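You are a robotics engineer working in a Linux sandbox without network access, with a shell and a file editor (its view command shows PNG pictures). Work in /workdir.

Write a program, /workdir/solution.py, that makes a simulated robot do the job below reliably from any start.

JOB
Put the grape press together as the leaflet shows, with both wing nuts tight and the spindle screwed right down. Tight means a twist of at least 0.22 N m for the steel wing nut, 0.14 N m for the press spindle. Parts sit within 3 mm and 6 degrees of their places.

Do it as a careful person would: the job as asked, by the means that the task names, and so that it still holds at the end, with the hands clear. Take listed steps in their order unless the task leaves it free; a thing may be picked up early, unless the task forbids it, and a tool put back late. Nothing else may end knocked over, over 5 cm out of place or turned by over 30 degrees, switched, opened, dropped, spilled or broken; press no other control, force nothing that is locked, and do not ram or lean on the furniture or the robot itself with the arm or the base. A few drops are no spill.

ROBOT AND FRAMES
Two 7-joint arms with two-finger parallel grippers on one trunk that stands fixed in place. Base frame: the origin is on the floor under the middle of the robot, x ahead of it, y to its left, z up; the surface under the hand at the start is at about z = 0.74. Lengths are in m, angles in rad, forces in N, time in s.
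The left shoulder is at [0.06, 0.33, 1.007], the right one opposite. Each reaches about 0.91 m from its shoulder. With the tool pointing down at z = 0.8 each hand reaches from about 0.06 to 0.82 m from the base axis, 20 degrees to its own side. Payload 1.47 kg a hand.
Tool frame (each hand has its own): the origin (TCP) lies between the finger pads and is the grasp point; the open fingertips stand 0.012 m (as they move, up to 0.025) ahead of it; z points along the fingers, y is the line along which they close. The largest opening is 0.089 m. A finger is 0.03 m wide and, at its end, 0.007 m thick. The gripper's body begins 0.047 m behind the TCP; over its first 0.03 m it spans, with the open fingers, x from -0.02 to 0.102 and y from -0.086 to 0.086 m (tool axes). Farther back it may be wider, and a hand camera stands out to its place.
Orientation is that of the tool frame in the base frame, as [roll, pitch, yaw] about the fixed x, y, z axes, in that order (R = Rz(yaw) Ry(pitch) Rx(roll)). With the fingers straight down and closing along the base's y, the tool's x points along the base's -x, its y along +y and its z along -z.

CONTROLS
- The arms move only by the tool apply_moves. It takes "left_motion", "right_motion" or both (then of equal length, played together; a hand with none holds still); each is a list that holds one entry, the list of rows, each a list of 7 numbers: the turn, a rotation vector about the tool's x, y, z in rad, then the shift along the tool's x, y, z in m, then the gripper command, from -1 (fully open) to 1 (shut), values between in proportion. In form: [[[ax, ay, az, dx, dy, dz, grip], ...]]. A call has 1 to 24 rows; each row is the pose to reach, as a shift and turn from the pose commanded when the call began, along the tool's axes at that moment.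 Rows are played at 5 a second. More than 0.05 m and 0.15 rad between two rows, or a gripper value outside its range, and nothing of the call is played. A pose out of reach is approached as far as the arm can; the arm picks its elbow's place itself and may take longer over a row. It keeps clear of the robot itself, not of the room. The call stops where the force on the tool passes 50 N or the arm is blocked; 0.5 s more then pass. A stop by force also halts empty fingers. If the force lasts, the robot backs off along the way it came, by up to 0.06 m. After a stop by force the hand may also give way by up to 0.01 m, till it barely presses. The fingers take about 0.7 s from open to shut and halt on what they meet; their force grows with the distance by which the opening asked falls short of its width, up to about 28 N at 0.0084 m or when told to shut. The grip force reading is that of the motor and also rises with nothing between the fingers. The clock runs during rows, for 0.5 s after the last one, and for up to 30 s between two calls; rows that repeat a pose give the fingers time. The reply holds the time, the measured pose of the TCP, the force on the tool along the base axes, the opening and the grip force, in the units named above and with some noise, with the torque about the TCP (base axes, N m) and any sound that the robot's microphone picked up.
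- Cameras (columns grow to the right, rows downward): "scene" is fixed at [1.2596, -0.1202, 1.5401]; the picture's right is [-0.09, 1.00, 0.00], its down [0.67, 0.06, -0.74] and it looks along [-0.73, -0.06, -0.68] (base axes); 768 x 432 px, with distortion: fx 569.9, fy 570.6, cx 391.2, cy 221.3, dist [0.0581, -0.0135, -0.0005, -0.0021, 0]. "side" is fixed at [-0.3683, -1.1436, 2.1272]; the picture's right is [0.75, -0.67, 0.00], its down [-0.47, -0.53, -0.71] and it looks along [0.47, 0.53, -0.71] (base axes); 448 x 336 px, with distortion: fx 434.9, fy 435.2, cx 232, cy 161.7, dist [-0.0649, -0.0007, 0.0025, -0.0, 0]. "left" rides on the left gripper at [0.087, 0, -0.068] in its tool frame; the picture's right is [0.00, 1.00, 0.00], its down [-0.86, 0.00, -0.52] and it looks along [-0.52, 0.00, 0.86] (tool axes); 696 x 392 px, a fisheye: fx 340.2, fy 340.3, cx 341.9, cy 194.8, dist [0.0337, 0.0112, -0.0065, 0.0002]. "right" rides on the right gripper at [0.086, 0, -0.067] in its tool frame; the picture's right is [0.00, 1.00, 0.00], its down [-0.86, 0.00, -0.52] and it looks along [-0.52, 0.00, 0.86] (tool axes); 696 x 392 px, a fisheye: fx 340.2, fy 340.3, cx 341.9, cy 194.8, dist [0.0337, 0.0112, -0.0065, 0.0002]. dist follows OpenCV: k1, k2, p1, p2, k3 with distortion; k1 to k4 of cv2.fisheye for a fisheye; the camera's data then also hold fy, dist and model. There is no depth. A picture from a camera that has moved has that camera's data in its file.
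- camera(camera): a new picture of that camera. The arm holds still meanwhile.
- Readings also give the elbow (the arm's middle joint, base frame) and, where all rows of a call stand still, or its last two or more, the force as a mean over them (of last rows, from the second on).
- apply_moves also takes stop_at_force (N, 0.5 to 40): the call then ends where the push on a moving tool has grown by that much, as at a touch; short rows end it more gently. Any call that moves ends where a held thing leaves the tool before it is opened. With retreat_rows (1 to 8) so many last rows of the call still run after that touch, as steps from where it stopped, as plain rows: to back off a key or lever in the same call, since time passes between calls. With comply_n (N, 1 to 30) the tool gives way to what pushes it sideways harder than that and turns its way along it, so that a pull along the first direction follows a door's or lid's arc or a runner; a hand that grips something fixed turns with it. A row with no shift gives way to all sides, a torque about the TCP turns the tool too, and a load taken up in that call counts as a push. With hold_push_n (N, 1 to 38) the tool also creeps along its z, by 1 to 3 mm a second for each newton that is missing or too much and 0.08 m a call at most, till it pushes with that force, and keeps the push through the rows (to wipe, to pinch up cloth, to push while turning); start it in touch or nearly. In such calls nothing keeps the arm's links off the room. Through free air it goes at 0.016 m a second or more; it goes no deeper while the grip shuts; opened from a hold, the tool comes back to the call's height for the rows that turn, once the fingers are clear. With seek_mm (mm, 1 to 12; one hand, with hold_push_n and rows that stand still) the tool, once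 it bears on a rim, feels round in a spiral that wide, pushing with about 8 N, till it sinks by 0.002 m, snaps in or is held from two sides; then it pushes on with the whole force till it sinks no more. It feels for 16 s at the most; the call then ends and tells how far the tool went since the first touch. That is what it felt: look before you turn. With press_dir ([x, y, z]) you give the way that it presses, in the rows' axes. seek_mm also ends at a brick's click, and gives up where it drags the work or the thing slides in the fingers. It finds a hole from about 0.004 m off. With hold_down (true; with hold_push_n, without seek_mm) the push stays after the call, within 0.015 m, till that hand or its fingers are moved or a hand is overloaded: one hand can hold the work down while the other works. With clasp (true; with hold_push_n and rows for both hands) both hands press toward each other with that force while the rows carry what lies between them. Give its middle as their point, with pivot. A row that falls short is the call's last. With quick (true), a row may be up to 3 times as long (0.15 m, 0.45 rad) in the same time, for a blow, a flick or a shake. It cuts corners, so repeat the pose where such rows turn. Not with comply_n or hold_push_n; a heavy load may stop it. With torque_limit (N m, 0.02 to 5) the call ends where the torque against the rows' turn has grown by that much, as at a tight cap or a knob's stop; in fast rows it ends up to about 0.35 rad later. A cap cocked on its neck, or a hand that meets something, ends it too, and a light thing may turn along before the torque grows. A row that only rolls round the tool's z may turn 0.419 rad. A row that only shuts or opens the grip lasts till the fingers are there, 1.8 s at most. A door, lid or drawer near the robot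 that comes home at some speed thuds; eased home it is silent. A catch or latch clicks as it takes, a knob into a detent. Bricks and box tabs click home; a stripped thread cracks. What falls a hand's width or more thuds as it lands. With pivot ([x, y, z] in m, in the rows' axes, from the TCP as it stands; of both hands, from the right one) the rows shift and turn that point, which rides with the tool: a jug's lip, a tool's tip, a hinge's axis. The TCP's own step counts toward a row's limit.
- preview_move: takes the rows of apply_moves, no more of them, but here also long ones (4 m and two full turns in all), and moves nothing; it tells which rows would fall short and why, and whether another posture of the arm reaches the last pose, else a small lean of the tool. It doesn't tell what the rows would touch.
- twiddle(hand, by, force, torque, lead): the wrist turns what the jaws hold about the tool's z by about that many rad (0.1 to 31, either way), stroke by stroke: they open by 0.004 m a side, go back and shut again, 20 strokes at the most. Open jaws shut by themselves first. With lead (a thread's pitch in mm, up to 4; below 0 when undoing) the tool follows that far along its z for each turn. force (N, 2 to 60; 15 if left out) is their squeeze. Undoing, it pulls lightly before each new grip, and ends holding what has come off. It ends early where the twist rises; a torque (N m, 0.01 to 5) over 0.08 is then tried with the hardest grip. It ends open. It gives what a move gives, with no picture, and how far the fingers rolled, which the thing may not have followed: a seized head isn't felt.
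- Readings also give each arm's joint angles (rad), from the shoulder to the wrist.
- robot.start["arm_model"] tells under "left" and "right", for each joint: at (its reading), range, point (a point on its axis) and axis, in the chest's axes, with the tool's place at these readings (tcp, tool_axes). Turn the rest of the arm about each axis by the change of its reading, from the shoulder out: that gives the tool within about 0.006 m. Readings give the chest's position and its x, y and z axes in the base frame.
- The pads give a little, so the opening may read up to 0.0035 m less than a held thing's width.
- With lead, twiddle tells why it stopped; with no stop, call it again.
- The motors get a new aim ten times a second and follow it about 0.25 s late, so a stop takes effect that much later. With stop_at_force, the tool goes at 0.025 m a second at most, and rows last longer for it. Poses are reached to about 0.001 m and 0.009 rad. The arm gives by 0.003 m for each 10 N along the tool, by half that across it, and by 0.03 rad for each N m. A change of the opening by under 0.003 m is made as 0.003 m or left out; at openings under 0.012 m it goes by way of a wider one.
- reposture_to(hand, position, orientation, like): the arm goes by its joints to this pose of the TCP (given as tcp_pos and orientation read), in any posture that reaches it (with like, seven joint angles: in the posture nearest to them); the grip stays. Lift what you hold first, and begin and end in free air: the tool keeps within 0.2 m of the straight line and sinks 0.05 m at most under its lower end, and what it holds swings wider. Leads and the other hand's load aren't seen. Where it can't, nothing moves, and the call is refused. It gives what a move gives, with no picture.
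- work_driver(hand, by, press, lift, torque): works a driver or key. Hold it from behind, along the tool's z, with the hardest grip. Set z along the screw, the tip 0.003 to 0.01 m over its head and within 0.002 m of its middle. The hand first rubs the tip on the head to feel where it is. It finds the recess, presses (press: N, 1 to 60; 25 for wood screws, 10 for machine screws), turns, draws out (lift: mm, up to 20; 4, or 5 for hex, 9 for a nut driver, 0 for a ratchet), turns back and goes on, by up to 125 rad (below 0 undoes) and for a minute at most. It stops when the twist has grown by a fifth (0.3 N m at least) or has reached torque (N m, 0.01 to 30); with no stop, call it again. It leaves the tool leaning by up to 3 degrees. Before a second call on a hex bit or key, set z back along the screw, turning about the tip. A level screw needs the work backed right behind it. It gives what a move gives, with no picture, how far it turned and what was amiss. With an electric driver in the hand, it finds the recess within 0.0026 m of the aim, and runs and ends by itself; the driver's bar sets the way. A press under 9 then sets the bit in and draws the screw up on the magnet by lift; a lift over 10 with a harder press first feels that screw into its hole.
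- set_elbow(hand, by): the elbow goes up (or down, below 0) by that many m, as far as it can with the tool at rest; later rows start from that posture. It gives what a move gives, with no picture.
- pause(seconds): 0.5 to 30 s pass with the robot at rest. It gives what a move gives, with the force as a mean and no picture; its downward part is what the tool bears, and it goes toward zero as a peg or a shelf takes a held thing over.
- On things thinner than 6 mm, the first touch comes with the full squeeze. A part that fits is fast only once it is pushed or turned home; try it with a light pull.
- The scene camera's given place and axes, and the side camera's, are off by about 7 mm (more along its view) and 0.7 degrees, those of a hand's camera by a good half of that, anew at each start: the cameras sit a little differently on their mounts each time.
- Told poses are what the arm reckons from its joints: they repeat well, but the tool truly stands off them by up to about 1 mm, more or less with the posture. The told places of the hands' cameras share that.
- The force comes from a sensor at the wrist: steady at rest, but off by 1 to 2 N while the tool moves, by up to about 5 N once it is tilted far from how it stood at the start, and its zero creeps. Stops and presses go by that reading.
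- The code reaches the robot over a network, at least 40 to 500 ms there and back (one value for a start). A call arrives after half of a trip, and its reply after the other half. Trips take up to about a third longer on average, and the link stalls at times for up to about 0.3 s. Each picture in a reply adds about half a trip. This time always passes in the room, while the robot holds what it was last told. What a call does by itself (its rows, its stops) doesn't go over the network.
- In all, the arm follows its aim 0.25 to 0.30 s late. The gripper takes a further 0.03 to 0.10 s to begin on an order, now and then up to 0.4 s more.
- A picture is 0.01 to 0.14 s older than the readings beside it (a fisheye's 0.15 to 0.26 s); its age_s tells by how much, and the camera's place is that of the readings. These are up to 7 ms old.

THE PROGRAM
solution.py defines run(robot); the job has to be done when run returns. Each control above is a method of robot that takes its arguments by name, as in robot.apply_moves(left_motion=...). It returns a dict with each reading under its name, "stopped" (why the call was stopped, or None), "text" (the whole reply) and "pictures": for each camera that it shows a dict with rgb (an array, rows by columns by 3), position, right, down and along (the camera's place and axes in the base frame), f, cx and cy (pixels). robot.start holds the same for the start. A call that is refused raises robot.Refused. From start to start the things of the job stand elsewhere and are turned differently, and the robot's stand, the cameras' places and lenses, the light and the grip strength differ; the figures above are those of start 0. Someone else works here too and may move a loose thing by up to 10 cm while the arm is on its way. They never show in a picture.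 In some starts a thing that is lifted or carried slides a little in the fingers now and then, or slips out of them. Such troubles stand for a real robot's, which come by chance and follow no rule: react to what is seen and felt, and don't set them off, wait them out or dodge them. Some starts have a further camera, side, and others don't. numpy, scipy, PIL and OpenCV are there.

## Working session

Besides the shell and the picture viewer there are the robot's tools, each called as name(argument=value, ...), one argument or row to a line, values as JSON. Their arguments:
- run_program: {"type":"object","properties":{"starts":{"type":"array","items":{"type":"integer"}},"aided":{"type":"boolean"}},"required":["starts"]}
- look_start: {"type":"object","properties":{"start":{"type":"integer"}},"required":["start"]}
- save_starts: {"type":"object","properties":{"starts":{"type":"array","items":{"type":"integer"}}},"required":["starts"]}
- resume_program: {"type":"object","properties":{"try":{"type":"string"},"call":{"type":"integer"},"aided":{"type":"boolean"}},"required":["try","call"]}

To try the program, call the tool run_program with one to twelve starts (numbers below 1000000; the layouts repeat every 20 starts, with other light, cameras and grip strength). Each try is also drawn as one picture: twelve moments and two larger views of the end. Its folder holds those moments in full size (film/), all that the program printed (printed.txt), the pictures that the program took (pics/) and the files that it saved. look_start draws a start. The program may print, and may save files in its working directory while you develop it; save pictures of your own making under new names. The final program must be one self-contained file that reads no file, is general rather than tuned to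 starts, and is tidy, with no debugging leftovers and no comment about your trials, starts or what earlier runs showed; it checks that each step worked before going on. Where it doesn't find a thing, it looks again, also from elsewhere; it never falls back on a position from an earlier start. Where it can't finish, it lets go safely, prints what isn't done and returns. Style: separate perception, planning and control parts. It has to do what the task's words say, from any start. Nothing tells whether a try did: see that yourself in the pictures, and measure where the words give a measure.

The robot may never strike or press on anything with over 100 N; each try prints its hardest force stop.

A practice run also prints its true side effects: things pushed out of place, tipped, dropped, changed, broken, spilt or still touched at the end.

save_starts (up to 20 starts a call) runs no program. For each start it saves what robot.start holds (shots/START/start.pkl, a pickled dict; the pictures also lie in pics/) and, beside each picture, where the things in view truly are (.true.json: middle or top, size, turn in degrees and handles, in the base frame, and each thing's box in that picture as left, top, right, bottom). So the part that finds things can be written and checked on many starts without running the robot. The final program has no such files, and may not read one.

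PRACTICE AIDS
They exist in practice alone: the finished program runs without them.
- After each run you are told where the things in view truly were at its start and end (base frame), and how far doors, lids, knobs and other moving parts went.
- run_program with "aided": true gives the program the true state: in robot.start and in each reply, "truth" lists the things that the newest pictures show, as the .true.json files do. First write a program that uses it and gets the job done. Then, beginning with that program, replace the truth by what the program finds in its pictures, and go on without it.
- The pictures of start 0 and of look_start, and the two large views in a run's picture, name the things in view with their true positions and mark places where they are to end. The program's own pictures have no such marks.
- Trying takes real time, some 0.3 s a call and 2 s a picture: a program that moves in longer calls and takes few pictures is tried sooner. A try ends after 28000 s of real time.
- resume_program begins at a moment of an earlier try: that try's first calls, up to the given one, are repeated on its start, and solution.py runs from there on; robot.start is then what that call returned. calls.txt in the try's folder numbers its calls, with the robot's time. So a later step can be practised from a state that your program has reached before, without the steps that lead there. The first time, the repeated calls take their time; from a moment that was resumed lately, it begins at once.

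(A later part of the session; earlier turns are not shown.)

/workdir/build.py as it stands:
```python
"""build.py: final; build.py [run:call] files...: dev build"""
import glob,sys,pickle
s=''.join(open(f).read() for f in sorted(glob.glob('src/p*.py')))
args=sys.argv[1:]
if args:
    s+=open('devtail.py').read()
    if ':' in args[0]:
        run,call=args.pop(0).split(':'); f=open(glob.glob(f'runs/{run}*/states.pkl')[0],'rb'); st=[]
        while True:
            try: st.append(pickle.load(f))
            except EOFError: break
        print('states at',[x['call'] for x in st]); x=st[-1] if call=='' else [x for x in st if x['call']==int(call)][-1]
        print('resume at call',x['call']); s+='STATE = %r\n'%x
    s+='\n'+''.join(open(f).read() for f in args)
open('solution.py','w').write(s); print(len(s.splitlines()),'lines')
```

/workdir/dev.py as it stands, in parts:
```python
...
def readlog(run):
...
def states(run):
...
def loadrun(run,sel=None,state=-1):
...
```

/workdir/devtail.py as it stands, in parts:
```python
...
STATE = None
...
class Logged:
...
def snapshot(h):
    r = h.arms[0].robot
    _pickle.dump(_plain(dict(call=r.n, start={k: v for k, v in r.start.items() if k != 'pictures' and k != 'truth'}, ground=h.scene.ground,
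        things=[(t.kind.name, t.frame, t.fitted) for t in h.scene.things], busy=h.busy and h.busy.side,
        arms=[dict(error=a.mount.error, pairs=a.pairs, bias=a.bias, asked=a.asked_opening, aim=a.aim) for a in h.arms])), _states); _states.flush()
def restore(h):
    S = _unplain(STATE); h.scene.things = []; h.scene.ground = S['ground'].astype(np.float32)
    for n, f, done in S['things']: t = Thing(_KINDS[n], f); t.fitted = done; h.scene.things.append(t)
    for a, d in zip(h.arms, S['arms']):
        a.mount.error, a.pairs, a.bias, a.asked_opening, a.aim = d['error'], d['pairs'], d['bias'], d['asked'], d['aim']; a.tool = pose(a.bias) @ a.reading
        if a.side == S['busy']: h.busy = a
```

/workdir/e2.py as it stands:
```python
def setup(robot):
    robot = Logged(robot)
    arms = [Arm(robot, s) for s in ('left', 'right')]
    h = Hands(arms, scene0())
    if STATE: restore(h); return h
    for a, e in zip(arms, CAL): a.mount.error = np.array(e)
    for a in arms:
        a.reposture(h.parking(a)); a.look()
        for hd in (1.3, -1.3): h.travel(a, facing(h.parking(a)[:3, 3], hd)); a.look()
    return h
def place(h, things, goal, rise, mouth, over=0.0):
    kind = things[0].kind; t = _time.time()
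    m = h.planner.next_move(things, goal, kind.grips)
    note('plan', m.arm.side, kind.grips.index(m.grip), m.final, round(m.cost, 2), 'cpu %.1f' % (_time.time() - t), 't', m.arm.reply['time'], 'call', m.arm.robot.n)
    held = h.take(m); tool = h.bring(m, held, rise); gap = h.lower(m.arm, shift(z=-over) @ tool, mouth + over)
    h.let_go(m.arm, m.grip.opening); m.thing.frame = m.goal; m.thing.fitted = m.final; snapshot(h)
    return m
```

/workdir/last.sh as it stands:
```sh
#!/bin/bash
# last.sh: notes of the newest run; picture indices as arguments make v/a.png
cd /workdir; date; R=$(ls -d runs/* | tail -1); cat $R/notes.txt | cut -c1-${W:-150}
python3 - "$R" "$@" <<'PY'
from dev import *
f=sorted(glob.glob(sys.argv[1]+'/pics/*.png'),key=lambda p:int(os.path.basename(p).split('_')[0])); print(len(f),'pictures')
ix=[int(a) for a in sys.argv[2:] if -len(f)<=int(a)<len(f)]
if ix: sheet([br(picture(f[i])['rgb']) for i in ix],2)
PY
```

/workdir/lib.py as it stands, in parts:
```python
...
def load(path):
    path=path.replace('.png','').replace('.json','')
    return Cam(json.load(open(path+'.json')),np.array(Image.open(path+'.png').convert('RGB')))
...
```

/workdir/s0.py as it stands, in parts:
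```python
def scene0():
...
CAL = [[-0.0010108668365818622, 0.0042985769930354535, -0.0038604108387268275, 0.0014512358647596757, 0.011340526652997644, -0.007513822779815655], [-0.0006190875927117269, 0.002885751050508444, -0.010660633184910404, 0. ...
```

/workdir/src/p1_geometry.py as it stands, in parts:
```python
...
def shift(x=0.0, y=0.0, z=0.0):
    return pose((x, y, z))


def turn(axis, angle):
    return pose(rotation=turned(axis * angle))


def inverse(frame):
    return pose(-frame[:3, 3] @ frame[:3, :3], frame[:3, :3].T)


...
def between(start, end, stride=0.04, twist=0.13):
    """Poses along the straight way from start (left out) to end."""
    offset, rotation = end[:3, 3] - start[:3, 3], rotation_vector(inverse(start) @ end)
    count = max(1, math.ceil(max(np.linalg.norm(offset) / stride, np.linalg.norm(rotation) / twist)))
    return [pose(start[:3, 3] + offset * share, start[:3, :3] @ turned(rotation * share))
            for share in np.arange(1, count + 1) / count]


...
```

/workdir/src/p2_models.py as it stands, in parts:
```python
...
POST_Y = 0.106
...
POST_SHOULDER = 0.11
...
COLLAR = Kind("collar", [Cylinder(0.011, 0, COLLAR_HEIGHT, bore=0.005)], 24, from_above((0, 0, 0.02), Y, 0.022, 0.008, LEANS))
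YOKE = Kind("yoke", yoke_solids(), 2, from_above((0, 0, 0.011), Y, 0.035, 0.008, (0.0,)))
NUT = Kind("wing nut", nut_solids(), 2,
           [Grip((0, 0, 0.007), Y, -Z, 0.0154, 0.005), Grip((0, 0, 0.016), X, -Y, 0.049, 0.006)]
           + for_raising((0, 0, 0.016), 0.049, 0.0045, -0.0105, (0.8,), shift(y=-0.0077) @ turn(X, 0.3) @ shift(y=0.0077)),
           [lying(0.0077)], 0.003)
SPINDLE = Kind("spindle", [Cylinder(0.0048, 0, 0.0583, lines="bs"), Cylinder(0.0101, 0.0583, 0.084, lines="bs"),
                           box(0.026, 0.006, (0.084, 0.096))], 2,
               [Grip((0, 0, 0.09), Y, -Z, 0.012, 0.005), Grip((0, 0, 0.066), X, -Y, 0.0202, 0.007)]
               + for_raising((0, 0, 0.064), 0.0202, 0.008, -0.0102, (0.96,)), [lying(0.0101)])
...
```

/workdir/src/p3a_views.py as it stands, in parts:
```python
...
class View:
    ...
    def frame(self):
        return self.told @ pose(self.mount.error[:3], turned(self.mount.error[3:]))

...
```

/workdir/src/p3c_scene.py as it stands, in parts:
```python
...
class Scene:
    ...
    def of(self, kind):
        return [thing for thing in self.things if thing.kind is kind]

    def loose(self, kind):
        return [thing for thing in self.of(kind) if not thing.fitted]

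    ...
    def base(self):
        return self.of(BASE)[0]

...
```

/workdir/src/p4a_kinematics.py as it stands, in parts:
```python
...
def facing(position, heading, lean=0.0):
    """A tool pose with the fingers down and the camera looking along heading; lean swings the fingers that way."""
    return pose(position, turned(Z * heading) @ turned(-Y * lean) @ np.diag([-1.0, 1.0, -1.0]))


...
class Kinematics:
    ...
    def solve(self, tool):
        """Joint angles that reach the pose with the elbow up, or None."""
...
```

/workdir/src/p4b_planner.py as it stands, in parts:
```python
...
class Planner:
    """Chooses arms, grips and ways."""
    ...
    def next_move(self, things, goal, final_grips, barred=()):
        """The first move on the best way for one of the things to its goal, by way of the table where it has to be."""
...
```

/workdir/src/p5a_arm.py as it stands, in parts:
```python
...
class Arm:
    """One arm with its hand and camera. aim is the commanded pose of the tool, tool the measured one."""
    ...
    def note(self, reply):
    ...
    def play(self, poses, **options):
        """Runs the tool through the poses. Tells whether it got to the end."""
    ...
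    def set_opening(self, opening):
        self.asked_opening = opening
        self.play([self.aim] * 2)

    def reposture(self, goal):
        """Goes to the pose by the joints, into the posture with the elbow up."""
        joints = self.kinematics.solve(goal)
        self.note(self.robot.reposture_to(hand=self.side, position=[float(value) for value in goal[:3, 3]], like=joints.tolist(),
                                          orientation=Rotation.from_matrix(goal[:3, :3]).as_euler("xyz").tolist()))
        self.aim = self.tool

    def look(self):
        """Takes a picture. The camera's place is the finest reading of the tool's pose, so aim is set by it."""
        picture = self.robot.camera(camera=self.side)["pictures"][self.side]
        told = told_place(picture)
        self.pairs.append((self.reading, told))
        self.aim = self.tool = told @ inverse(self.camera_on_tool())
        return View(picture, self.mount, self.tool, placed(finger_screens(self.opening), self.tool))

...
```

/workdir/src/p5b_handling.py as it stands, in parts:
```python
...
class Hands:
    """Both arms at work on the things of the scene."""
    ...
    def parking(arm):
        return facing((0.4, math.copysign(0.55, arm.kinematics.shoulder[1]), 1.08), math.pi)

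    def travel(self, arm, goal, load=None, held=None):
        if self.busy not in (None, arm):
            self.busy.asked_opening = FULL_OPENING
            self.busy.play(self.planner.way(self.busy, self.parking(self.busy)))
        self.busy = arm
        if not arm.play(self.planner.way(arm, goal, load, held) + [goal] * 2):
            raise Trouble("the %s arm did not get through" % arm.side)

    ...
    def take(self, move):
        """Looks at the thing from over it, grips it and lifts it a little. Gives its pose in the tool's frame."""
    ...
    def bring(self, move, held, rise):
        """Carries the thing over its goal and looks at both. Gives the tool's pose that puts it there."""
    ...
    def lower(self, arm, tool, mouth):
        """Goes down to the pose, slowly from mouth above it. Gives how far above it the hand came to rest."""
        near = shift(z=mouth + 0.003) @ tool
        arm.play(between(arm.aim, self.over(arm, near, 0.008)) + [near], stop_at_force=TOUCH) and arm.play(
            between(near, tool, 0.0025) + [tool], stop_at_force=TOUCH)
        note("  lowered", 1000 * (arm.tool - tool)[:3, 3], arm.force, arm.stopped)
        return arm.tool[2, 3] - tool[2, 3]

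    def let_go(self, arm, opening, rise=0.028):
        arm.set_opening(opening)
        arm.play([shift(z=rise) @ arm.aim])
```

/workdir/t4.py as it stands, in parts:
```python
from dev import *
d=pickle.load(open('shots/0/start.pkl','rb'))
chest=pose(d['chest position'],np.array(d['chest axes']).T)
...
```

View /workdir/v/a.png

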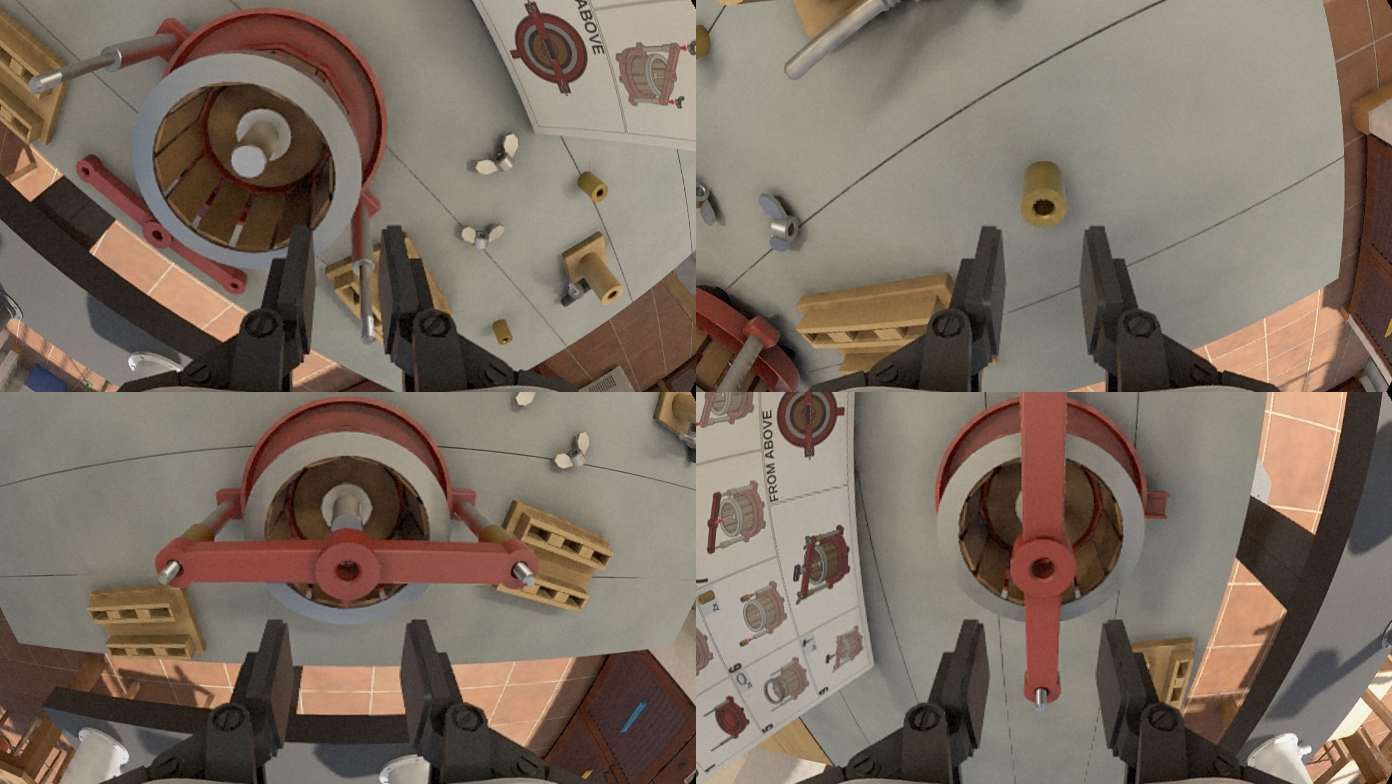

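```bash
cd /workdir; cat > t11.py <<'E'
from dev import *
sc,views=loadrun('runs/014_start0',sel=[])
st=pickle.load(open('shots/0/start.pkl','rb')); st['stopped']=None
class R: start=st
arms=[Arm(R,s) for s in ('left','right')]
P=Planner(arms,sc); B=sc.base.frame
for kind,goal in ((NUT,B@shift(0,POST_Y,0.171)),(NUT,B@shift(0,-POST_Y,0.171)),(SPINDLE,B@shift(z=0.11))):
    for fg in (kind.grips[:1],kind.grips[2:]):
        t=time.time(); m=P.next_move(sc.loose(kind),goal,fg)
        if m is None: print(kind.name,None); continue
        T=m.thing.frame@m.turn@m.grip.tool; G=m.goal@m.grip.cant@m.grip.tool
        print(kind.name,m.arm.side,kind.grips.index(m.grip),m.final,round(m.cost,2),'from',m.thing.frame[:3,3],'z',T[:3,2],'to',m.goal[:3,3],m.goal[:3,2],'z',G[:3,2],m.arm.kinematics.solve(T),m.arm.kinematics.solve(G),'%.1f'%(time.time()-t))
E
python3 t11.py
```

```text
wing nut right 2 False 7.13 from [ 0.6289 -0.4446  0.7477] z [-0.4888 -0.5251 -0.6967] to [ 0.57 -0.6   0.74] [0. 0. 1.] z [ 0.      0.4536 -0.8912] [ 0.0554  1.2783  0.      0.687  -0.5335  1.7818  2.4281] [-0.6435  0.8498  0.      1.3737  0.3939  1.2399  0.7369] 1.9
wing nut right 2 True 3.19 from [ 0.6289 -0.4446  0.7477] z [-0.4888 -0.5251 -0.6967] to [ 0.5753 -0.0943  0.911 ] [0. 0. 1.] z [ 0.     -0.4536 -0.8912] [ 0.0554  1.2783  0.      0.687  -0.5335  1.7818  2.4281] [ 0.6078  0.5916  0.      1.3135 -0.382   1.523  -0.8889] 0.0
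wing nut right 2 False 7.12 from [ 0.6289 -0.4446  0.7477] z [-0.4888 -0.5251 -0.6967] to [ 0.57 -0.6   0.74] [0. 0. 1.] z [ 0.      0.4536 -0.8912] [ 0.0554  1.2783  0.      0.687  -0.5335  1.7818  2.4281] [-0.6435  0.8498  0.      1.3737  0.3939  1.2399  0.7369] 1.8
wing nut right 2 True 3.25 from [ 0.6289 -0.4446  0.7477] z [-0.4888 -0.5251 -0.6967] to [ 0.5753 -0.3063  0.911 ] [0. 0. 1.] z [ 0.      0.4536 -0.8912] [ 0.0554  1.2783  0.      0.687  -0.5335  1.7818  2.4281] [-0.1658  0.2275  0.      1.8761  0.5069  1.1723  1.1727] 0.0
spindle None
spindle None
```

```bash
cd /workdir; cat > e6.py <<'E'
def run(robot):
    h = setup(robot); sc = h.scene; B = sc.base.frame; L, R = h.arms
    goal = B @ shift(0, -POST_Y, 0.171)
    m = h.planner.next_move(sc.loose(NUT), goal, NUT.grips[:1]); a = m.arm
    held = h.take(m); tool = h.bring(m, held, 0.03); h.lower(a, tool, 0.004); a.look()
    a.set_opening(m.grip.opening); a.look(); a.play([a.aim @ shift(z=-0.04)]); m.thing.frame = m.goal; a.look()
    snapshot(h)
    m = h.planner.next_move([m.thing], goal, NUT.grips[:1]); a = m.arm; note('second', NUT.grips.index(m.grip), m.final)
    held = h.take(m); tool = h.bring(m, held, 0.02); snapshot(h)
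    h.lower(a, shift(z=-0.006) @ tool, 0.01); a.look(); note('foot', (inverse(B) @ a.tool @ held)[:3, 3], a.force)
    snapshot(h)
E
python3 build.py 014: s0.py e2.py e6.py
```

```text
states at [197, 209, 222, 234, 238]
resume at call 238
1120 lines
```

resume_program(
  try="014_start0",
  call=238,
)

```text
start 0: the program crashed; ended at 527 s after 1 calls; force stops 0; side effects: none; picture: runs/015_start0/film.png
truly, at the start (base frame, m): oak stave middle [0.385, 0.109, 0.796], turned -86.0 degrees; oak stave middle [0.389, 0.061, 0.796], turned -86.0 degrees; oak stave middle [0.392, 0.013, 0.796], turned -86.0 degrees; oak stave middle [0.445, 0.113, 0.796], turned -86.0 degrees; oak stave middle [0.449, 0.065, 0.796], turned -86.0 degrees; oak stave middle [0.452, 0.017, 0.796], turned -86.0 degrees; oak stave middle [0.495, -0.383, 0.796], turned -103.0 degrees; oak stave middle [0.484, -0.429, 0.796], turned -103.0 degrees; oak stave middle [0.473, -0.476, 0.796], turned -103.0 degrees; oak stave middle [0.554, -0.397, 0.796], turned -103.0 degrees; oak stave middle [0.542, -0.443, 0.796], turned -103.0 degrees; oak stave middle [0.531, -0.49, 0.796], turned -103.0 degrees; pressing plate middle [0.593, 0.241, 0.773], turned 109.0 degrees; basket hoop middle [0.618, 0.059, 0.748], turned -89.0 degrees; press yoke middle [0.391, -0.185, 0.751], turned -91.0 degrees; brass collar middle [0.767, -0.475, 0.755], turned -53.0 degrees
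truly, at the end (base frame, m): oak stave middle [0.631, -0.185, 0.812], turned 105.0 degrees; oak stave middle [0.631, -0.215, 0.812], turned -105.0 degrees; oak stave middle [0.616, -0.241, 0.812], turned -135.0 degrees; oak stave middle [0.616, -0.159, 0.812], turned 135.0 degrees; oak stave middle [0.59, -0.144, 0.812], turned 165.0 degrees; oak stave middle [0.59, -0.256, 0.812], turned -165.0 degrees; oak stave middle [0.534, -0.159, 0.812], turned -135.0 degrees; oak stave middle [0.534, -0.241, 0.812], turned -45.0 degrees; oak stave middle [0.56, -0.256, 0.812], turned -15.0 degrees; oak stave middle [0.519, -0.215, 0.812], turned 105.0 degrees; oak stave middle [0.519, -0.185, 0.812], turned 76.0 degrees; oak stave middle [0.56, -0.144, 0.812], turned 15.0 degrees; pressing plate middle [0.575, -0.2, 0.803], turned 110.0 degrees; basket hoop middle [0.575, -0.2, 0.849], turned -73.0 degrees; press yoke middle [0.391, -0.185, 0.751], turned -91.0 degrees; brass collar middle [0.574, -0.306, 0.865], turned -25.0 degrees
Traceback (most recent call last):
  File "solution.py", line 1114, in run
    held = h.take(m); tool = h.bring(m, held, 0.03); h.lower(a, tool, 0.004); a.look()
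  File "solution.py", line 974, in take
    self.travel(arm, self.over(arm, thing.frame @ move.turn @ grip.tool, HOVER))
    ~~~~~~~~~~~^^^^^^^^^^^^^^^^^^^^^^^^^^^^^^^^^^^^^^^^^^^^^^^^^^^^^^^^^^^^^^^^^
  File "solution.py", line 965, in travel
    raise Trouble("the %s arm did not get through" % arm.side)
<run_path>.Trouble: the right arm did not get through
```

```bash
cd /workdir; ./last.sh 0 1 2 3 4 5 6 7
```

```text
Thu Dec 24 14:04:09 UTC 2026
  [239] apply_moves  {'right hand out of reach, approached as far as the arm can': 'row 13 (row 13: the arm is stretched; short by 0.009 m and 0.052 r
1 pictures
```

View /workdir/v/a.png

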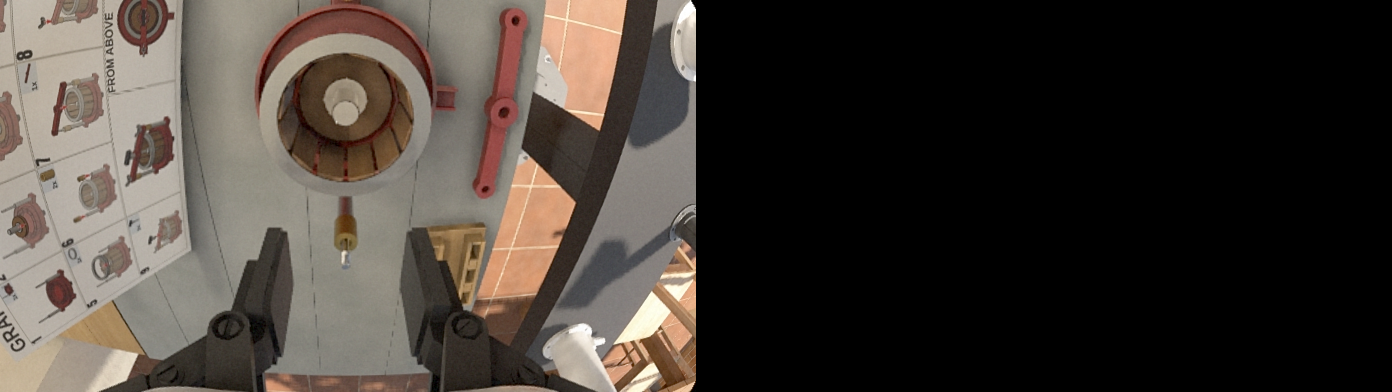

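```bash
cd /workdir; python3 - <<'E'
from dev import *
L=readlog('runs/015_start0'); print(L[0][2]['right_tcp_pos'],L[0][2]['right_orientation'],L[0][2]['time'],L[0][2]['right_joint angles']); print(states('runs/014_start0')[-1]['arms'][1]['aim'][:3,3])
print(L[1][2]['text'][:900])
L=readlog('runs/014_start0'); print([ (r['time'],r['right_tcp_pos']) for n,k,r in L if 'time' in r][-1])
E
tail -42 runs/015_start0/calls.txt | cut -c1-150 | head -20
```

```text
[0.575, -0.1999, 1.0424] [-3.14, 0.0, -1.567] 520.7 [0.415, 0.18, -0.188, 1.607, 0.035, 1.356, 1.791]
[ 0.5751 -0.2003  0.9901]
time: 526.4
left_tcp_pos: [0.3961, 0.5481, 1.0827]
left_orientation: [-3.14, 0.002, 0.005]
left_wrist_force: [0.7, 0.0, -0.6]
left_ft_torque: [0.0, 0.1, -0.02]
left_width: 0.0888
left_grip_force: 0.1
left_joint angles: [-0.243, -0.276, -0.283, 1.981, -0.079, 1.426, -0.499]
left_elbow: [0.026, 0.3369, 1.3029]
right_tcp_pos: [0.6223, -0.4164, 1.0208]
right_orientation: [-3.14, -0.769, -2.295]
right_wrist_force: [-0.1, -0.1, -0.3]
right_ft_torque: [-0.01, -0.01, 0.03]
right_width: 0.0581
right_grip_force: 0.0
right_joint angles: [0.204, 1.068, -0.496, 0.412, -0.239, 2.159, 2.053]
right_elbow: [0.338, -0.2979, 1.108]
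right hand out of reach, approached as far as the arm can: row 13 (row 13: the arm is stretched; short by 0.009 m and 0.052 rad)
right joints allow a turn about the tool's z of: [1.047, -5.236]
chest position: [0.0, -0.0, 1.007]
chest axes: [[1.0, 0.0, -0.0001], [0.0, 1.0, 0.000
(526.1, [0.5746, -0.1997, 0.9892])
198 446.1 s apply_moves
199 446.5 s camera
200 447.8 s apply_moves
201 450.1 s apply_moves
202 451.5 s apply_moves
203 452.7 s apply_moves
204 457.9 s apply_moves
205 458.2 s camera
206 459.8 s apply_moves
207 461.6 s apply_moves
208 463.0 s apply_moves
209 464.2 s apply_moves
210 469.1 s apply_moves
211 469.4 s camera
212 470.7 s apply_moves
213 472.9 s apply_moves
214 474.3 s apply_moves
215 475.7 s apply_moves
216 479.7 s apply_moves
217 480.0 s camera
```

```bash
cd /workdir; cat >> devtail.py <<'E'
    for a in h.arms:
        if np.linalg.norm((a.aim - a.tool)[:3, 3]) > 0.004: print('DIVERGED', a.side, (a.aim - a.tool)[:3, 3]); a.aim = a.tool
E
cat > e4.py <<'E'
def run(robot):
    h = setup(robot); sc = h.scene; B = sc.base.frame; L, R = h.arms
    for sd in (1, -1):
        m = place(h, sc.loose(COLLAR), B @ shift(0, sd * POST_Y, POST_SHOULDER), 0.078, 0.0625, 0.001); m.arm.reposture(shift(z=0.01) @ m.arm.aim)
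    m = place(h, sc.loose(YOKE), B @ shift(z=0.14) @ turn(Z, math.pi / 2), 0.048, 0.0325, 0.001); m.arm.reposture(shift(z=0.03) @ m.arm.aim)
    snapshot(h); run6(h)
E
sed -i 's/^def run(robot):/def run6(h):/; s/h = setup(robot); sc/sc/' e6.py; echo 'def run(robot): run6(setup(robot))' > r6.py
python3 build.py 014:197 s0.py e2.py e6.py e4.py
```

```text
states at [197, 209, 222, 234, 238]
resume at call 197
1128 lines
```

resume_program(
  try="014_start0",
  call=197,
)

```text
start 0: the program crashed; ended at 561 s after 62 calls; force stops 0; side effects: gp nut1 is still touched; picture: runs/016_start0/film.png
truly, at the start (base frame, m): oak stave middle [0.385, 0.109, 0.796], turned -86.0 degrees; oak stave middle [0.389, 0.061, 0.796], turned -86.0 degrees; oak stave middle [0.392, 0.013, 0.796], turned -86.0 degrees; oak stave middle [0.445, 0.113, 0.796], turned -86.0 degrees; oak stave middle [0.449, 0.065, 0.796], turned -86.0 degrees; oak stave middle [0.452, 0.017, 0.796], turned -86.0 degrees; oak stave middle [0.495, -0.383, 0.796], turned -103.0 degrees; oak stave middle [0.484, -0.429, 0.796], turned -103.0 degrees; oak stave middle [0.473, -0.476, 0.796], turned -103.0 degrees; oak stave middle [0.554, -0.397, 0.796], turned -103.0 degrees; oak stave middle [0.542, -0.443, 0.796], turned -103.0 degrees; oak stave middle [0.531, -0.49, 0.796], turned -103.0 degrees; pressing plate middle [0.593, 0.241, 0.773], turned 109.0 degrees; basket hoop middle [0.618, 0.059, 0.748], turned -89.0 degrees; press yoke middle [0.391, -0.185, 0.751], turned -91.0 degrees; brass collar middle [0.767, -0.475, 0.755], turned -53.0 degrees
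truly, at the end (base frame, m): oak stave middle [0.631, -0.185, 0.812], turned 105.0 degrees; oak stave middle [0.631, -0.215, 0.812], turned -105.0 degrees; oak stave middle [0.616, -0.241, 0.812], turned -135.0 degrees; oak stave middle [0.616, -0.159, 0.812], turned 135.0 degrees; oak stave middle [0.59, -0.144, 0.812], turned 165.0 degrees; oak stave middle [0.59, -0.256, 0.812], turned -165.0 degrees; oak stave middle [0.534, -0.159, 0.812], turned -135.0 degrees; oak stave middle [0.534, -0.241, 0.812], turned -45.0 degrees; oak stave middle [0.56, -0.256, 0.812], turned -15.0 degrees; oak stave middle [0.519, -0.215, 0.812], turned 105.0 degrees; oak stave middle [0.519, -0.185, 0.812], turned 76.0 degrees; oak stave middle [0.56, -0.144, 0.812], turned 15.0 degrees; pressing plate middle [0.575, -0.2, 0.803], turned 110.0 degrees; basket hoop middle [0.575, -0.2, 0.849], turned -73.0 degrees; press yoke middle [0.575, -0.201, 0.891], turned -90.0 degrees; brass collar middle [0.575, -0.306, 0.865], turned -30.0 degrees
DIVERGED left [ 0.003  0.002 -0.003]
Traceback (most recent call last):
  File "solution.py", line 1128, in run
    snapshot(h); run6(h)
                 ~~~~^^^
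  File "solution.py", line 1120, in run6
    held = h.take(m); tool = h.bring(m, held, 0.02); snapshot(h)
  File "solution.py", line 985, in take
    raise Trouble("the fingers missed the " + thing.kind.name)
<run_path>.Trouble: the fingers missed the wing nut
```

```bash
cd /workdir; ./last.sh -8 -7 -6 -5 -4 -3 -2 -1
```

```text
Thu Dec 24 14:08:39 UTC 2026
plan right 0 True 0.32 cpu 0.8 t 440.6 call 197
take collar right moved [-0.859 -0.406 -0.134] support 0.77
  width 0.0219 force [0.18 0.08 0.12]
  lifted 0.0219 force [ 0.1  0.1 -1.2] [-0.01  0.01  0.01]
  in hand [-0.26   0.012 -0.182] [-0.    -0.004  0.   ] support 0.95 120
  base moved [ 0.275 -0.104  0.027] support 0.83
  [207] apply_moves stopped in row 5 (right hand): the force on the tool changed by as muc 
  lowered [ 0.906  0.244 61.146] [ 0.3 -0.1 -1.2] stopped in row 5 (right hand): the force on the tool changed by as much as was asked; the commanded 
plan right 1 True 0.73 cpu 0.3 t 464.9 call 210
take collar right moved [ 0.294 -0.658 -0.184] support 0.89
  width 0.0219 force [ 0.45 -0.29 -0.22]
  lifted 0.0219 force [ 0.  -0.1 -1.5] [ 0.01 -0.03  0.01]
  in hand [0.074 0.01  0.214] [-0.001 -0.001 -0.   ] support 0.93 121
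  base moved [ 0.136 -0.441  0.009] support 0.83
  [220] apply_moves stopped in row 5 (right hand): the force on the tool changed by as muc 
  lowered [ 0.018  0.342 60.621] [ 0.2 -0.1 -1.3] stopped in row 5 (right hand): the force on the tool changed by as much as was asked; the commanded 
plan right 0 True 0.4 cpu 0.0 t 489.1 call 223
take yoke right moved [ 0.671 -0.137  0.377] support 0.80
  width 0.0340 force [-0.84 -0.08  0.43]
  lifted 0.0340 force [ 0.1 -0.2 -5.8] [0.02 0.01 0.01]
  in hand [0.317 0.063 0.654] [-0.002  0.007  0.   ] support 0.88 448
  base moved [ 0.046 -0.227  0.044] support 0.80
  lowered [ 0.616 -0.455  0.722] [-0.1 -0.1 -3.9] None
take wing nut right moved [-0.764 -0.226 -0.046] support 0.93
  width 0.0481 force [ 0.13 -0.06 -0.11]
  lifted 0.0481 force [ 0.1 -0.1 -0.6] [-0.01  0.04 -0.01]
  in hand [0.259 0.006 0.555] [-0.     0.004 -0.   ] support 0.81 201
  lowered [ 0.097 -0.308  0.368] [ 1.  -0.2  1.1] None
second 0 True
take wing nut right moved [ 0.259 -1.024  0.032] support 0.48
  width 0.0175 force [ 0.16 -0.28 -0.14]
13 pictures
```

View /workdir/v/a.png

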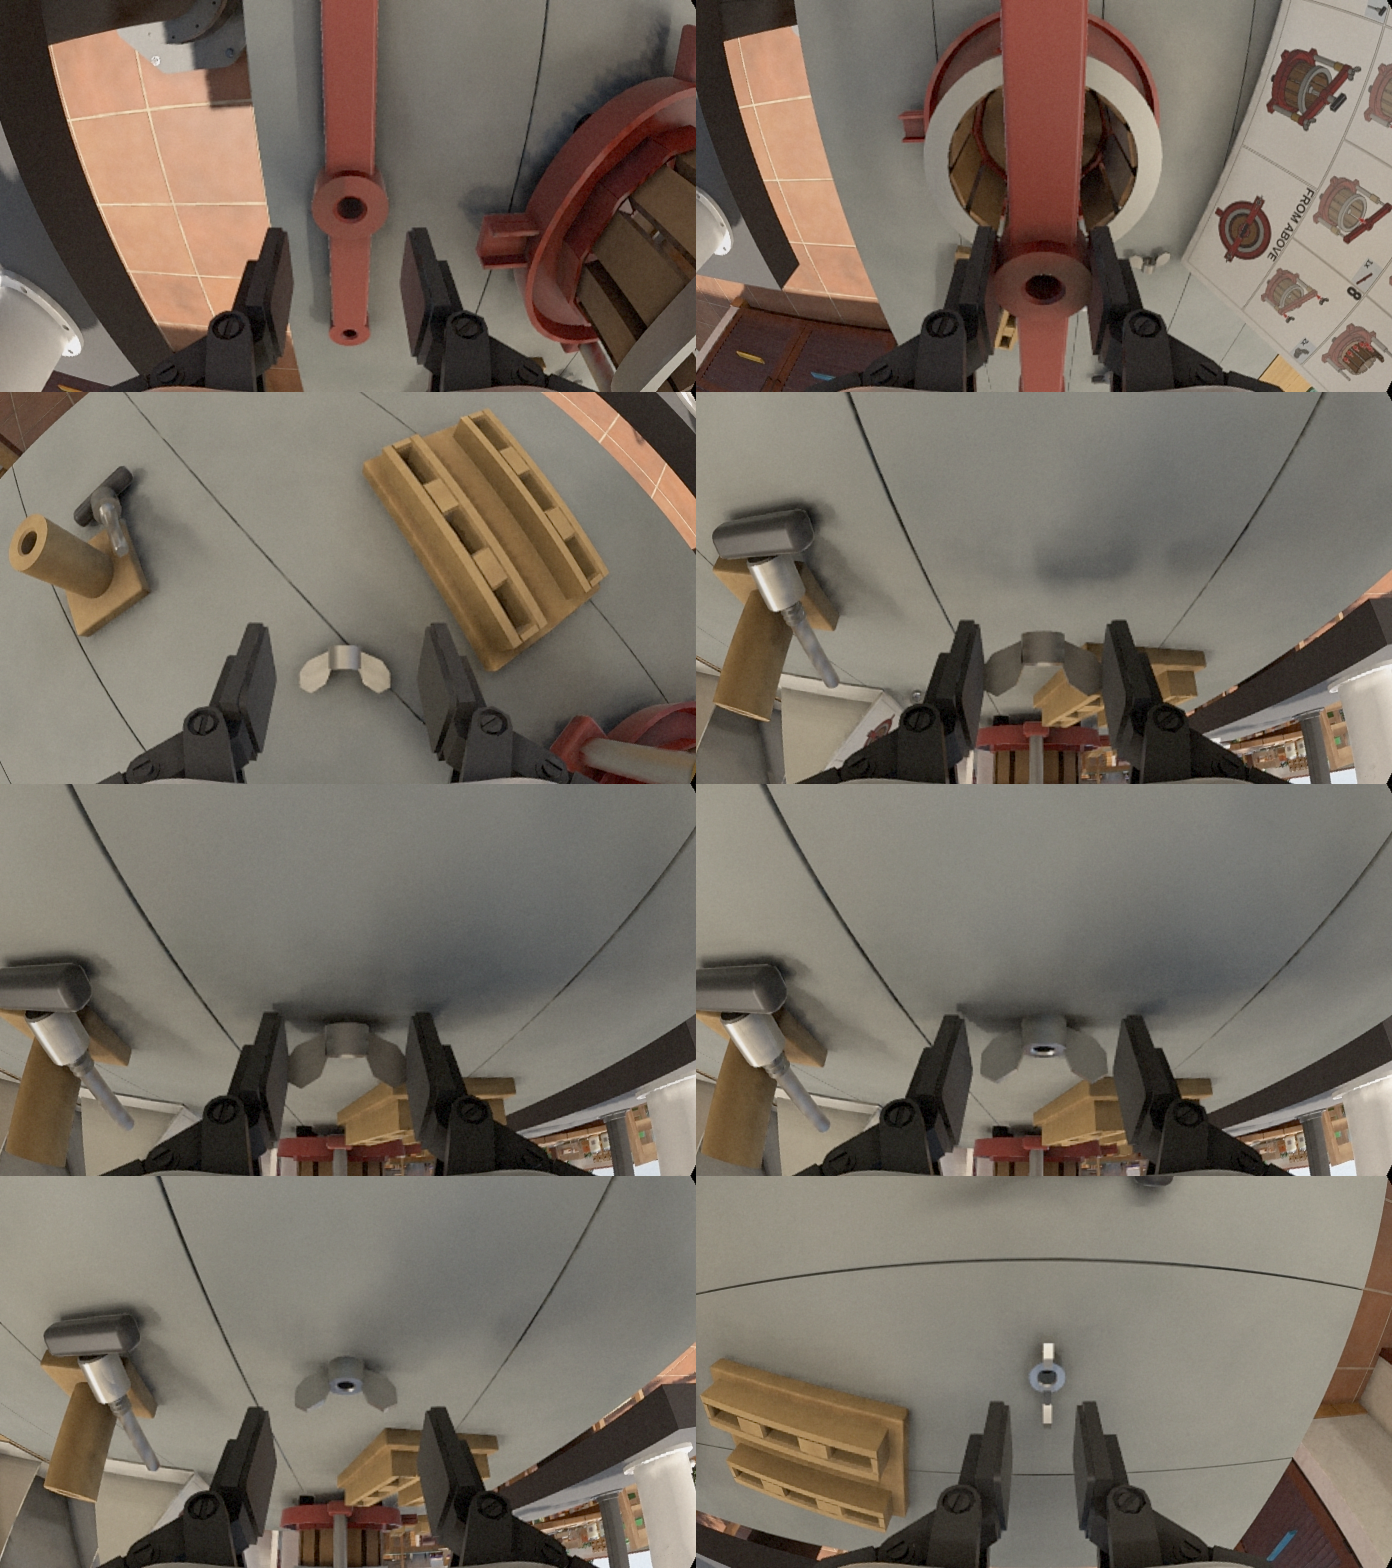

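```bash
cd /workdir; sed -i 's/Grip((0, 0, 0.007), Y, -Z, 0.0154, 0.005)/Grip((0, 0, 0.007), Y, -Z, 0.017, 0.005)/' src/p2_models.py
cat > e7.py <<'E'
def run(robot):
    h = setup(robot); sc = h.scene; B = sc.base.frame; L, R = h.arms
    goal = B @ shift(0, -POST_Y, 0.171); nut = [t for t in sc.of(NUT) if t.frame[2, 2] > 0.9][0]
    m = h.planner.next_move([nut], goal, NUT.grips[:1]); a = m.arm; note('second', NUT.grips.index(m.grip), m.final)
    held = h.take(m); tool = h.bring(m, held, 0.02); snapshot(h); held = inverse(a.tool) @ nut.frame
    st = lambda w: note(w, 'foot', 1000 * (inverse(goal) @ a.tool @ held)[:3, 3], 'F', a.force, 'T', a.torque, 'w', a.opening, 'j7 %.2f' % a.joints[6], a.stopped and a.stopped[:60])
    a.play(between(a.aim, shift(z=0.004) @ tool) * 1 + [shift(z=0.004) @ tool] * 2); st('over'); a.look()
    for z in np.arange(0.003, -0.008, -0.001):
        a.play([shift(z=z) @ tool] * 3); st('z %.4f' % z)
        if a.force[2] > 4: break
    aim = a.aim; a.look(); a.aim = aim
    note(a.reply['text'])
    for i in range(3):
        a.play([a.aim @ turn(Z, 0.35 * k) for k in (1, 2, 3, 3, 3)]); st('turn')
    aim = a.aim; a.look(); a.aim = aim
    a.play([shift(z=0.002) @ a.aim] * 3); st('pull')
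    a.play([shift(z=0.001) @ a.aim] * 3); st('pull')
    a.play([shift(z=0.001) @ a.aim] * 3); st('pull'); a.look()
E
python3 build.py 016: s0.py e2.py e7.py
```

```text
states at [209, 222, 235, 236, 253]
resume at call 253
1129 lines
```

resume_program(
  try="016_start0",
  call=253,
)

```text
start 0: the program crashed; ended at 565 s after 6 calls; force stops 0; side effects: none; picture: runs/017_start0/film.png
truly, at the start (base frame, m): oak stave middle [0.385, 0.109, 0.796], turned -86.0 degrees; oak stave middle [0.389, 0.061, 0.796], turned -86.0 degrees; oak stave middle [0.392, 0.013, 0.796], turned -86.0 degrees; oak stave middle [0.445, 0.113, 0.796], turned -86.0 degrees; oak stave middle [0.449, 0.065, 0.796], turned -86.0 degrees; oak stave middle [0.452, 0.017, 0.796], turned -86.0 degrees; oak stave middle [0.495, -0.383, 0.796], turned -103.0 degrees; oak stave middle [0.484, -0.429, 0.796], turned -103.0 degrees; oak stave middle [0.473, -0.476, 0.796], turned -103.0 degrees; oak stave middle [0.554, -0.397, 0.796], turned -103.0 degrees; oak stave middle [0.542, -0.443, 0.796], turned -103.0 degrees; oak stave middle [0.531, -0.49, 0.796], turned -103.0 degrees; pressing plate middle [0.593, 0.241, 0.773], turned 109.0 degrees; basket hoop middle [0.618, 0.059, 0.748], turned -89.0 degrees; press yoke middle [0.391, -0.185, 0.751], turned -91.0 degrees; brass collar middle [0.767, -0.475, 0.755], turned -53.0 degrees
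truly, at the end (base frame, m): oak stave middle [0.631, -0.185, 0.812], turned 105.0 degrees; oak stave middle [0.631, -0.215, 0.812], turned -105.0 degrees; oak stave middle [0.616, -0.241, 0.812], turned -135.0 degrees; oak stave middle [0.616, -0.159, 0.812], turned 135.0 degrees; oak stave middle [0.59, -0.144, 0.812], turned 165.0 degrees; oak stave middle [0.59, -0.256, 0.812], turned -165.0 degrees; oak stave middle [0.534, -0.159, 0.812], turned -135.0 degrees; oak stave middle [0.534, -0.241, 0.812], turned -45.0 degrees; oak stave middle [0.56, -0.256, 0.812], turned -15.0 degrees; oak stave middle [0.519, -0.215, 0.812], turned 105.0 degrees; oak stave middle [0.519, -0.185, 0.812], turned 76.0 degrees; oak stave middle [0.56, -0.144, 0.812], turned 15.0 degrees; pressing plate middle [0.575, -0.2, 0.803], turned 110.0 degrees; basket hoop middle [0.575, -0.2, 0.849], turned -73.0 degrees; press yoke middle [0.575, -0.2, 0.882], turned -90.0 degrees; brass collar middle [0.575, -0.305, 0.865], turned -22.0 degrees
DIVERGED right [ 0.    -0.    -0.005]
Traceback (most recent call last):
  File "solution.py", line 1116, in run
    held = h.take(m); tool = h.bring(m, held, 0.02); snapshot(h); held = inverse(a.tool) @ nut.frame
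  File "solution.py", line 985, in take
    raise Trouble("the fingers missed the " + thing.kind.name)
<run_path>.Trouble: the fingers missed the wing nut
```

```bash
cd /workdir; ./last.sh -5 -4 -3 -1
```

```text
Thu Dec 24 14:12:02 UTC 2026
second 0 True
take wing nut right moved [-0.208  0.109  0.   ] support 0.02
  width 0.0000 force [ 0.21 -0.21 -0.06]
2 pictures
```

View /workdir/v/a.png

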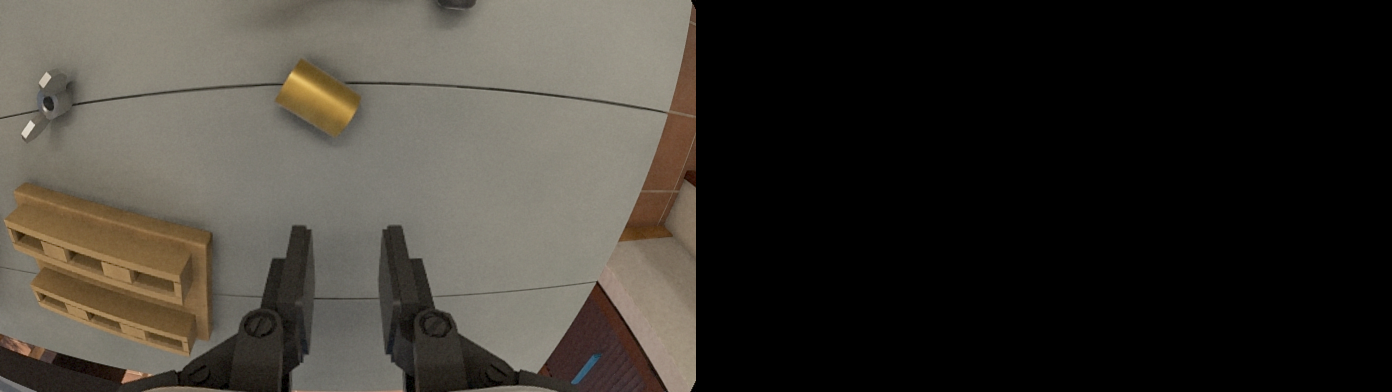

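```bash
cd /workdir
cat > e2.py <<'E'
def setup(robot):
    robot = Logged(robot)
    arms = [Arm(robot, s) for s in ('left', 'right')]
    h = Hands(arms, scene0())
    if STATE: restore(h); return h
    for a, e in zip(arms, CAL): a.mount.error = np.array(e)
    for a in arms:
        a.reposture(h.parking(a)); a.look()
        for hd in (1.3, -1.3): h.travel(a, facing(h.parking(a)[:3, 3], hd)); a.look()
    return h
def place(h, things, goal, rise, mouth, over=0.0):
    kind = things[0].kind; t = _time.time()
    m = h.planner.next_move(things, goal, kind.grips); a = m.arm
    note('plan', m.arm.side, kind.grips.index(m.grip), m.final, round(m.cost, 2), 'cpu %.1f' % (_time.time() - t), 't', m.arm.reply['time'], 'call', m.arm.robot.n)
    held = h.take(m); tool = h.bring(m, held, rise); gap = h.lower(m.arm, shift(z=-over) @ tool, mouth + over)
    if gap > 0.006:
        t0 = a.reply['time']; a.play([a.aim] * 2, hold_push_n=5, seek_mm=2, press_dir=(-a.aim[2, :3]).tolist()); a.aim = a.tool
        note('  seek', 1000 * (a.tool - tool)[:3, 3], a.force, a.reply['time'] - t0)
    h.let_go(m.arm, m.grip.opening); m.thing.frame = m.goal; m.thing.fitted = m.final; snapshot(h)
    return m
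def upto_yoke(h):
    sc = h.scene; B = sc.base.frame
    for sd in (1, -1): place(h, sc.loose(COLLAR), B @ shift(0, sd * POST_Y, POST_SHOULDER), 0.078, 0.0625, 0.001)
    place(h, sc.loose(YOKE), B @ shift(z=0.14) @ turn(Z, math.pi / 2), 0.048, 0.0325, 0.001)
def upright(h, goal):
    m = h.planner.next_move(h.scene.loose(NUT), goal, NUT.grips[:1]); a = m.arm
    held = h.take(m); tool = h.bring(m, held, 0.03); h.lower(a, tool, 0.004)
    a.set_opening(m.grip.opening); a.play([a.aim @ shift(z=-0.04)]); m.thing.frame = m.goal; return m.thing
E
sed -i 's/^    goal = B @ shift(0, -POST_Y, 0.171); nut = .*/    goal = B @ shift(0, -POST_Y, 0.171); upto_yoke(h); nut = upright(h, goal)/' e7.py
python3 build.py 014:197 s0.py e2.py e7.py
```

```text
states at [197, 209, 222, 234, 238]
resume at call 197
1140 lines
```

resume_program(
  try="014_start0",
  call=197,
)

```text
start 0: the program ran to its end; ended at 620 s after 83 calls; force stops 0; side effects: gp nut1 is still touched; picture: runs/018_start0/film.png
truly, at the start (base frame, m): oak stave middle [0.385, 0.109, 0.796], turned -86.0 degrees; oak stave middle [0.389, 0.061, 0.796], turned -86.0 degrees; oak stave middle [0.392, 0.013, 0.796], turned -86.0 degrees; oak stave middle [0.445, 0.113, 0.796], turned -86.0 degrees; oak stave middle [0.449, 0.065, 0.796], turned -86.0 degrees; oak stave middle [0.452, 0.017, 0.796], turned -86.0 degrees; oak stave middle [0.495, -0.383, 0.796], turned -103.0 degrees; oak stave middle [0.484, -0.429, 0.796], turned -103.0 degrees; oak stave middle [0.473, -0.476, 0.796], turned -103.0 degrees; oak stave middle [0.554, -0.397, 0.796], turned -103.0 degrees; oak stave middle [0.542, -0.443, 0.796], turned -103.0 degrees; oak stave middle [0.531, -0.49,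 0.796], turned -103.0 degrees; pressing plate middle [0.593, 0.241, 0.773], turned 109.0 degrees; basket hoop middle [0.618, 0.059, 0.748], turned -89.0 degrees; press yoke middle [0.391, -0.185, 0.751], turned -91.0 degrees; brass collar middle [0.767, -0.475, 0.755], turned -53.0 degrees
truly, at the end (base frame, m): oak stave middle [0.631, -0.185, 0.812], turned 105.0 degrees; oak stave middle [0.631, -0.215, 0.812], turned -105.0 degrees; oak stave middle [0.616, -0.241, 0.812], turned -135.0 degrees; oak stave middle [0.616, -0.159, 0.812], turned 135.0 degrees; oak stave middle [0.59, -0.144, 0.812], turned 165.0 degrees; oak stave middle [0.59, -0.256, 0.812], turned -165.0 degrees; oak stave middle [0.534, -0.159, 0.812], turned -135.0 degrees; oak stave middle [0.534, -0.241, 0.812], turned -45.0 degrees; oak stave middle [0.56, -0.256, 0.812], turned -15.0 degrees; oak stave middle [0.519, -0.215, 0.812], turned 105.0 degrees; oak stave middle [0.519, -0.185, 0.812], turned 75.0 degrees; oak stave middle [0.56, -0.144, 0.812], turned 15.0 degrees; pressing plate middle [0.575, -0.2, 0.803], turned 110.0 degrees; basket hoop middle [0.575, -0.2, 0.849], turned -73.0 degrees; press yoke middle [0.575, -0.2, 0.891], turned -90.0 degrees; brass collar middle [0.575, -0.306, 0.865], turned -20.0 degrees
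DIVERGED left [ 0.004  0.002 -0.003]
```

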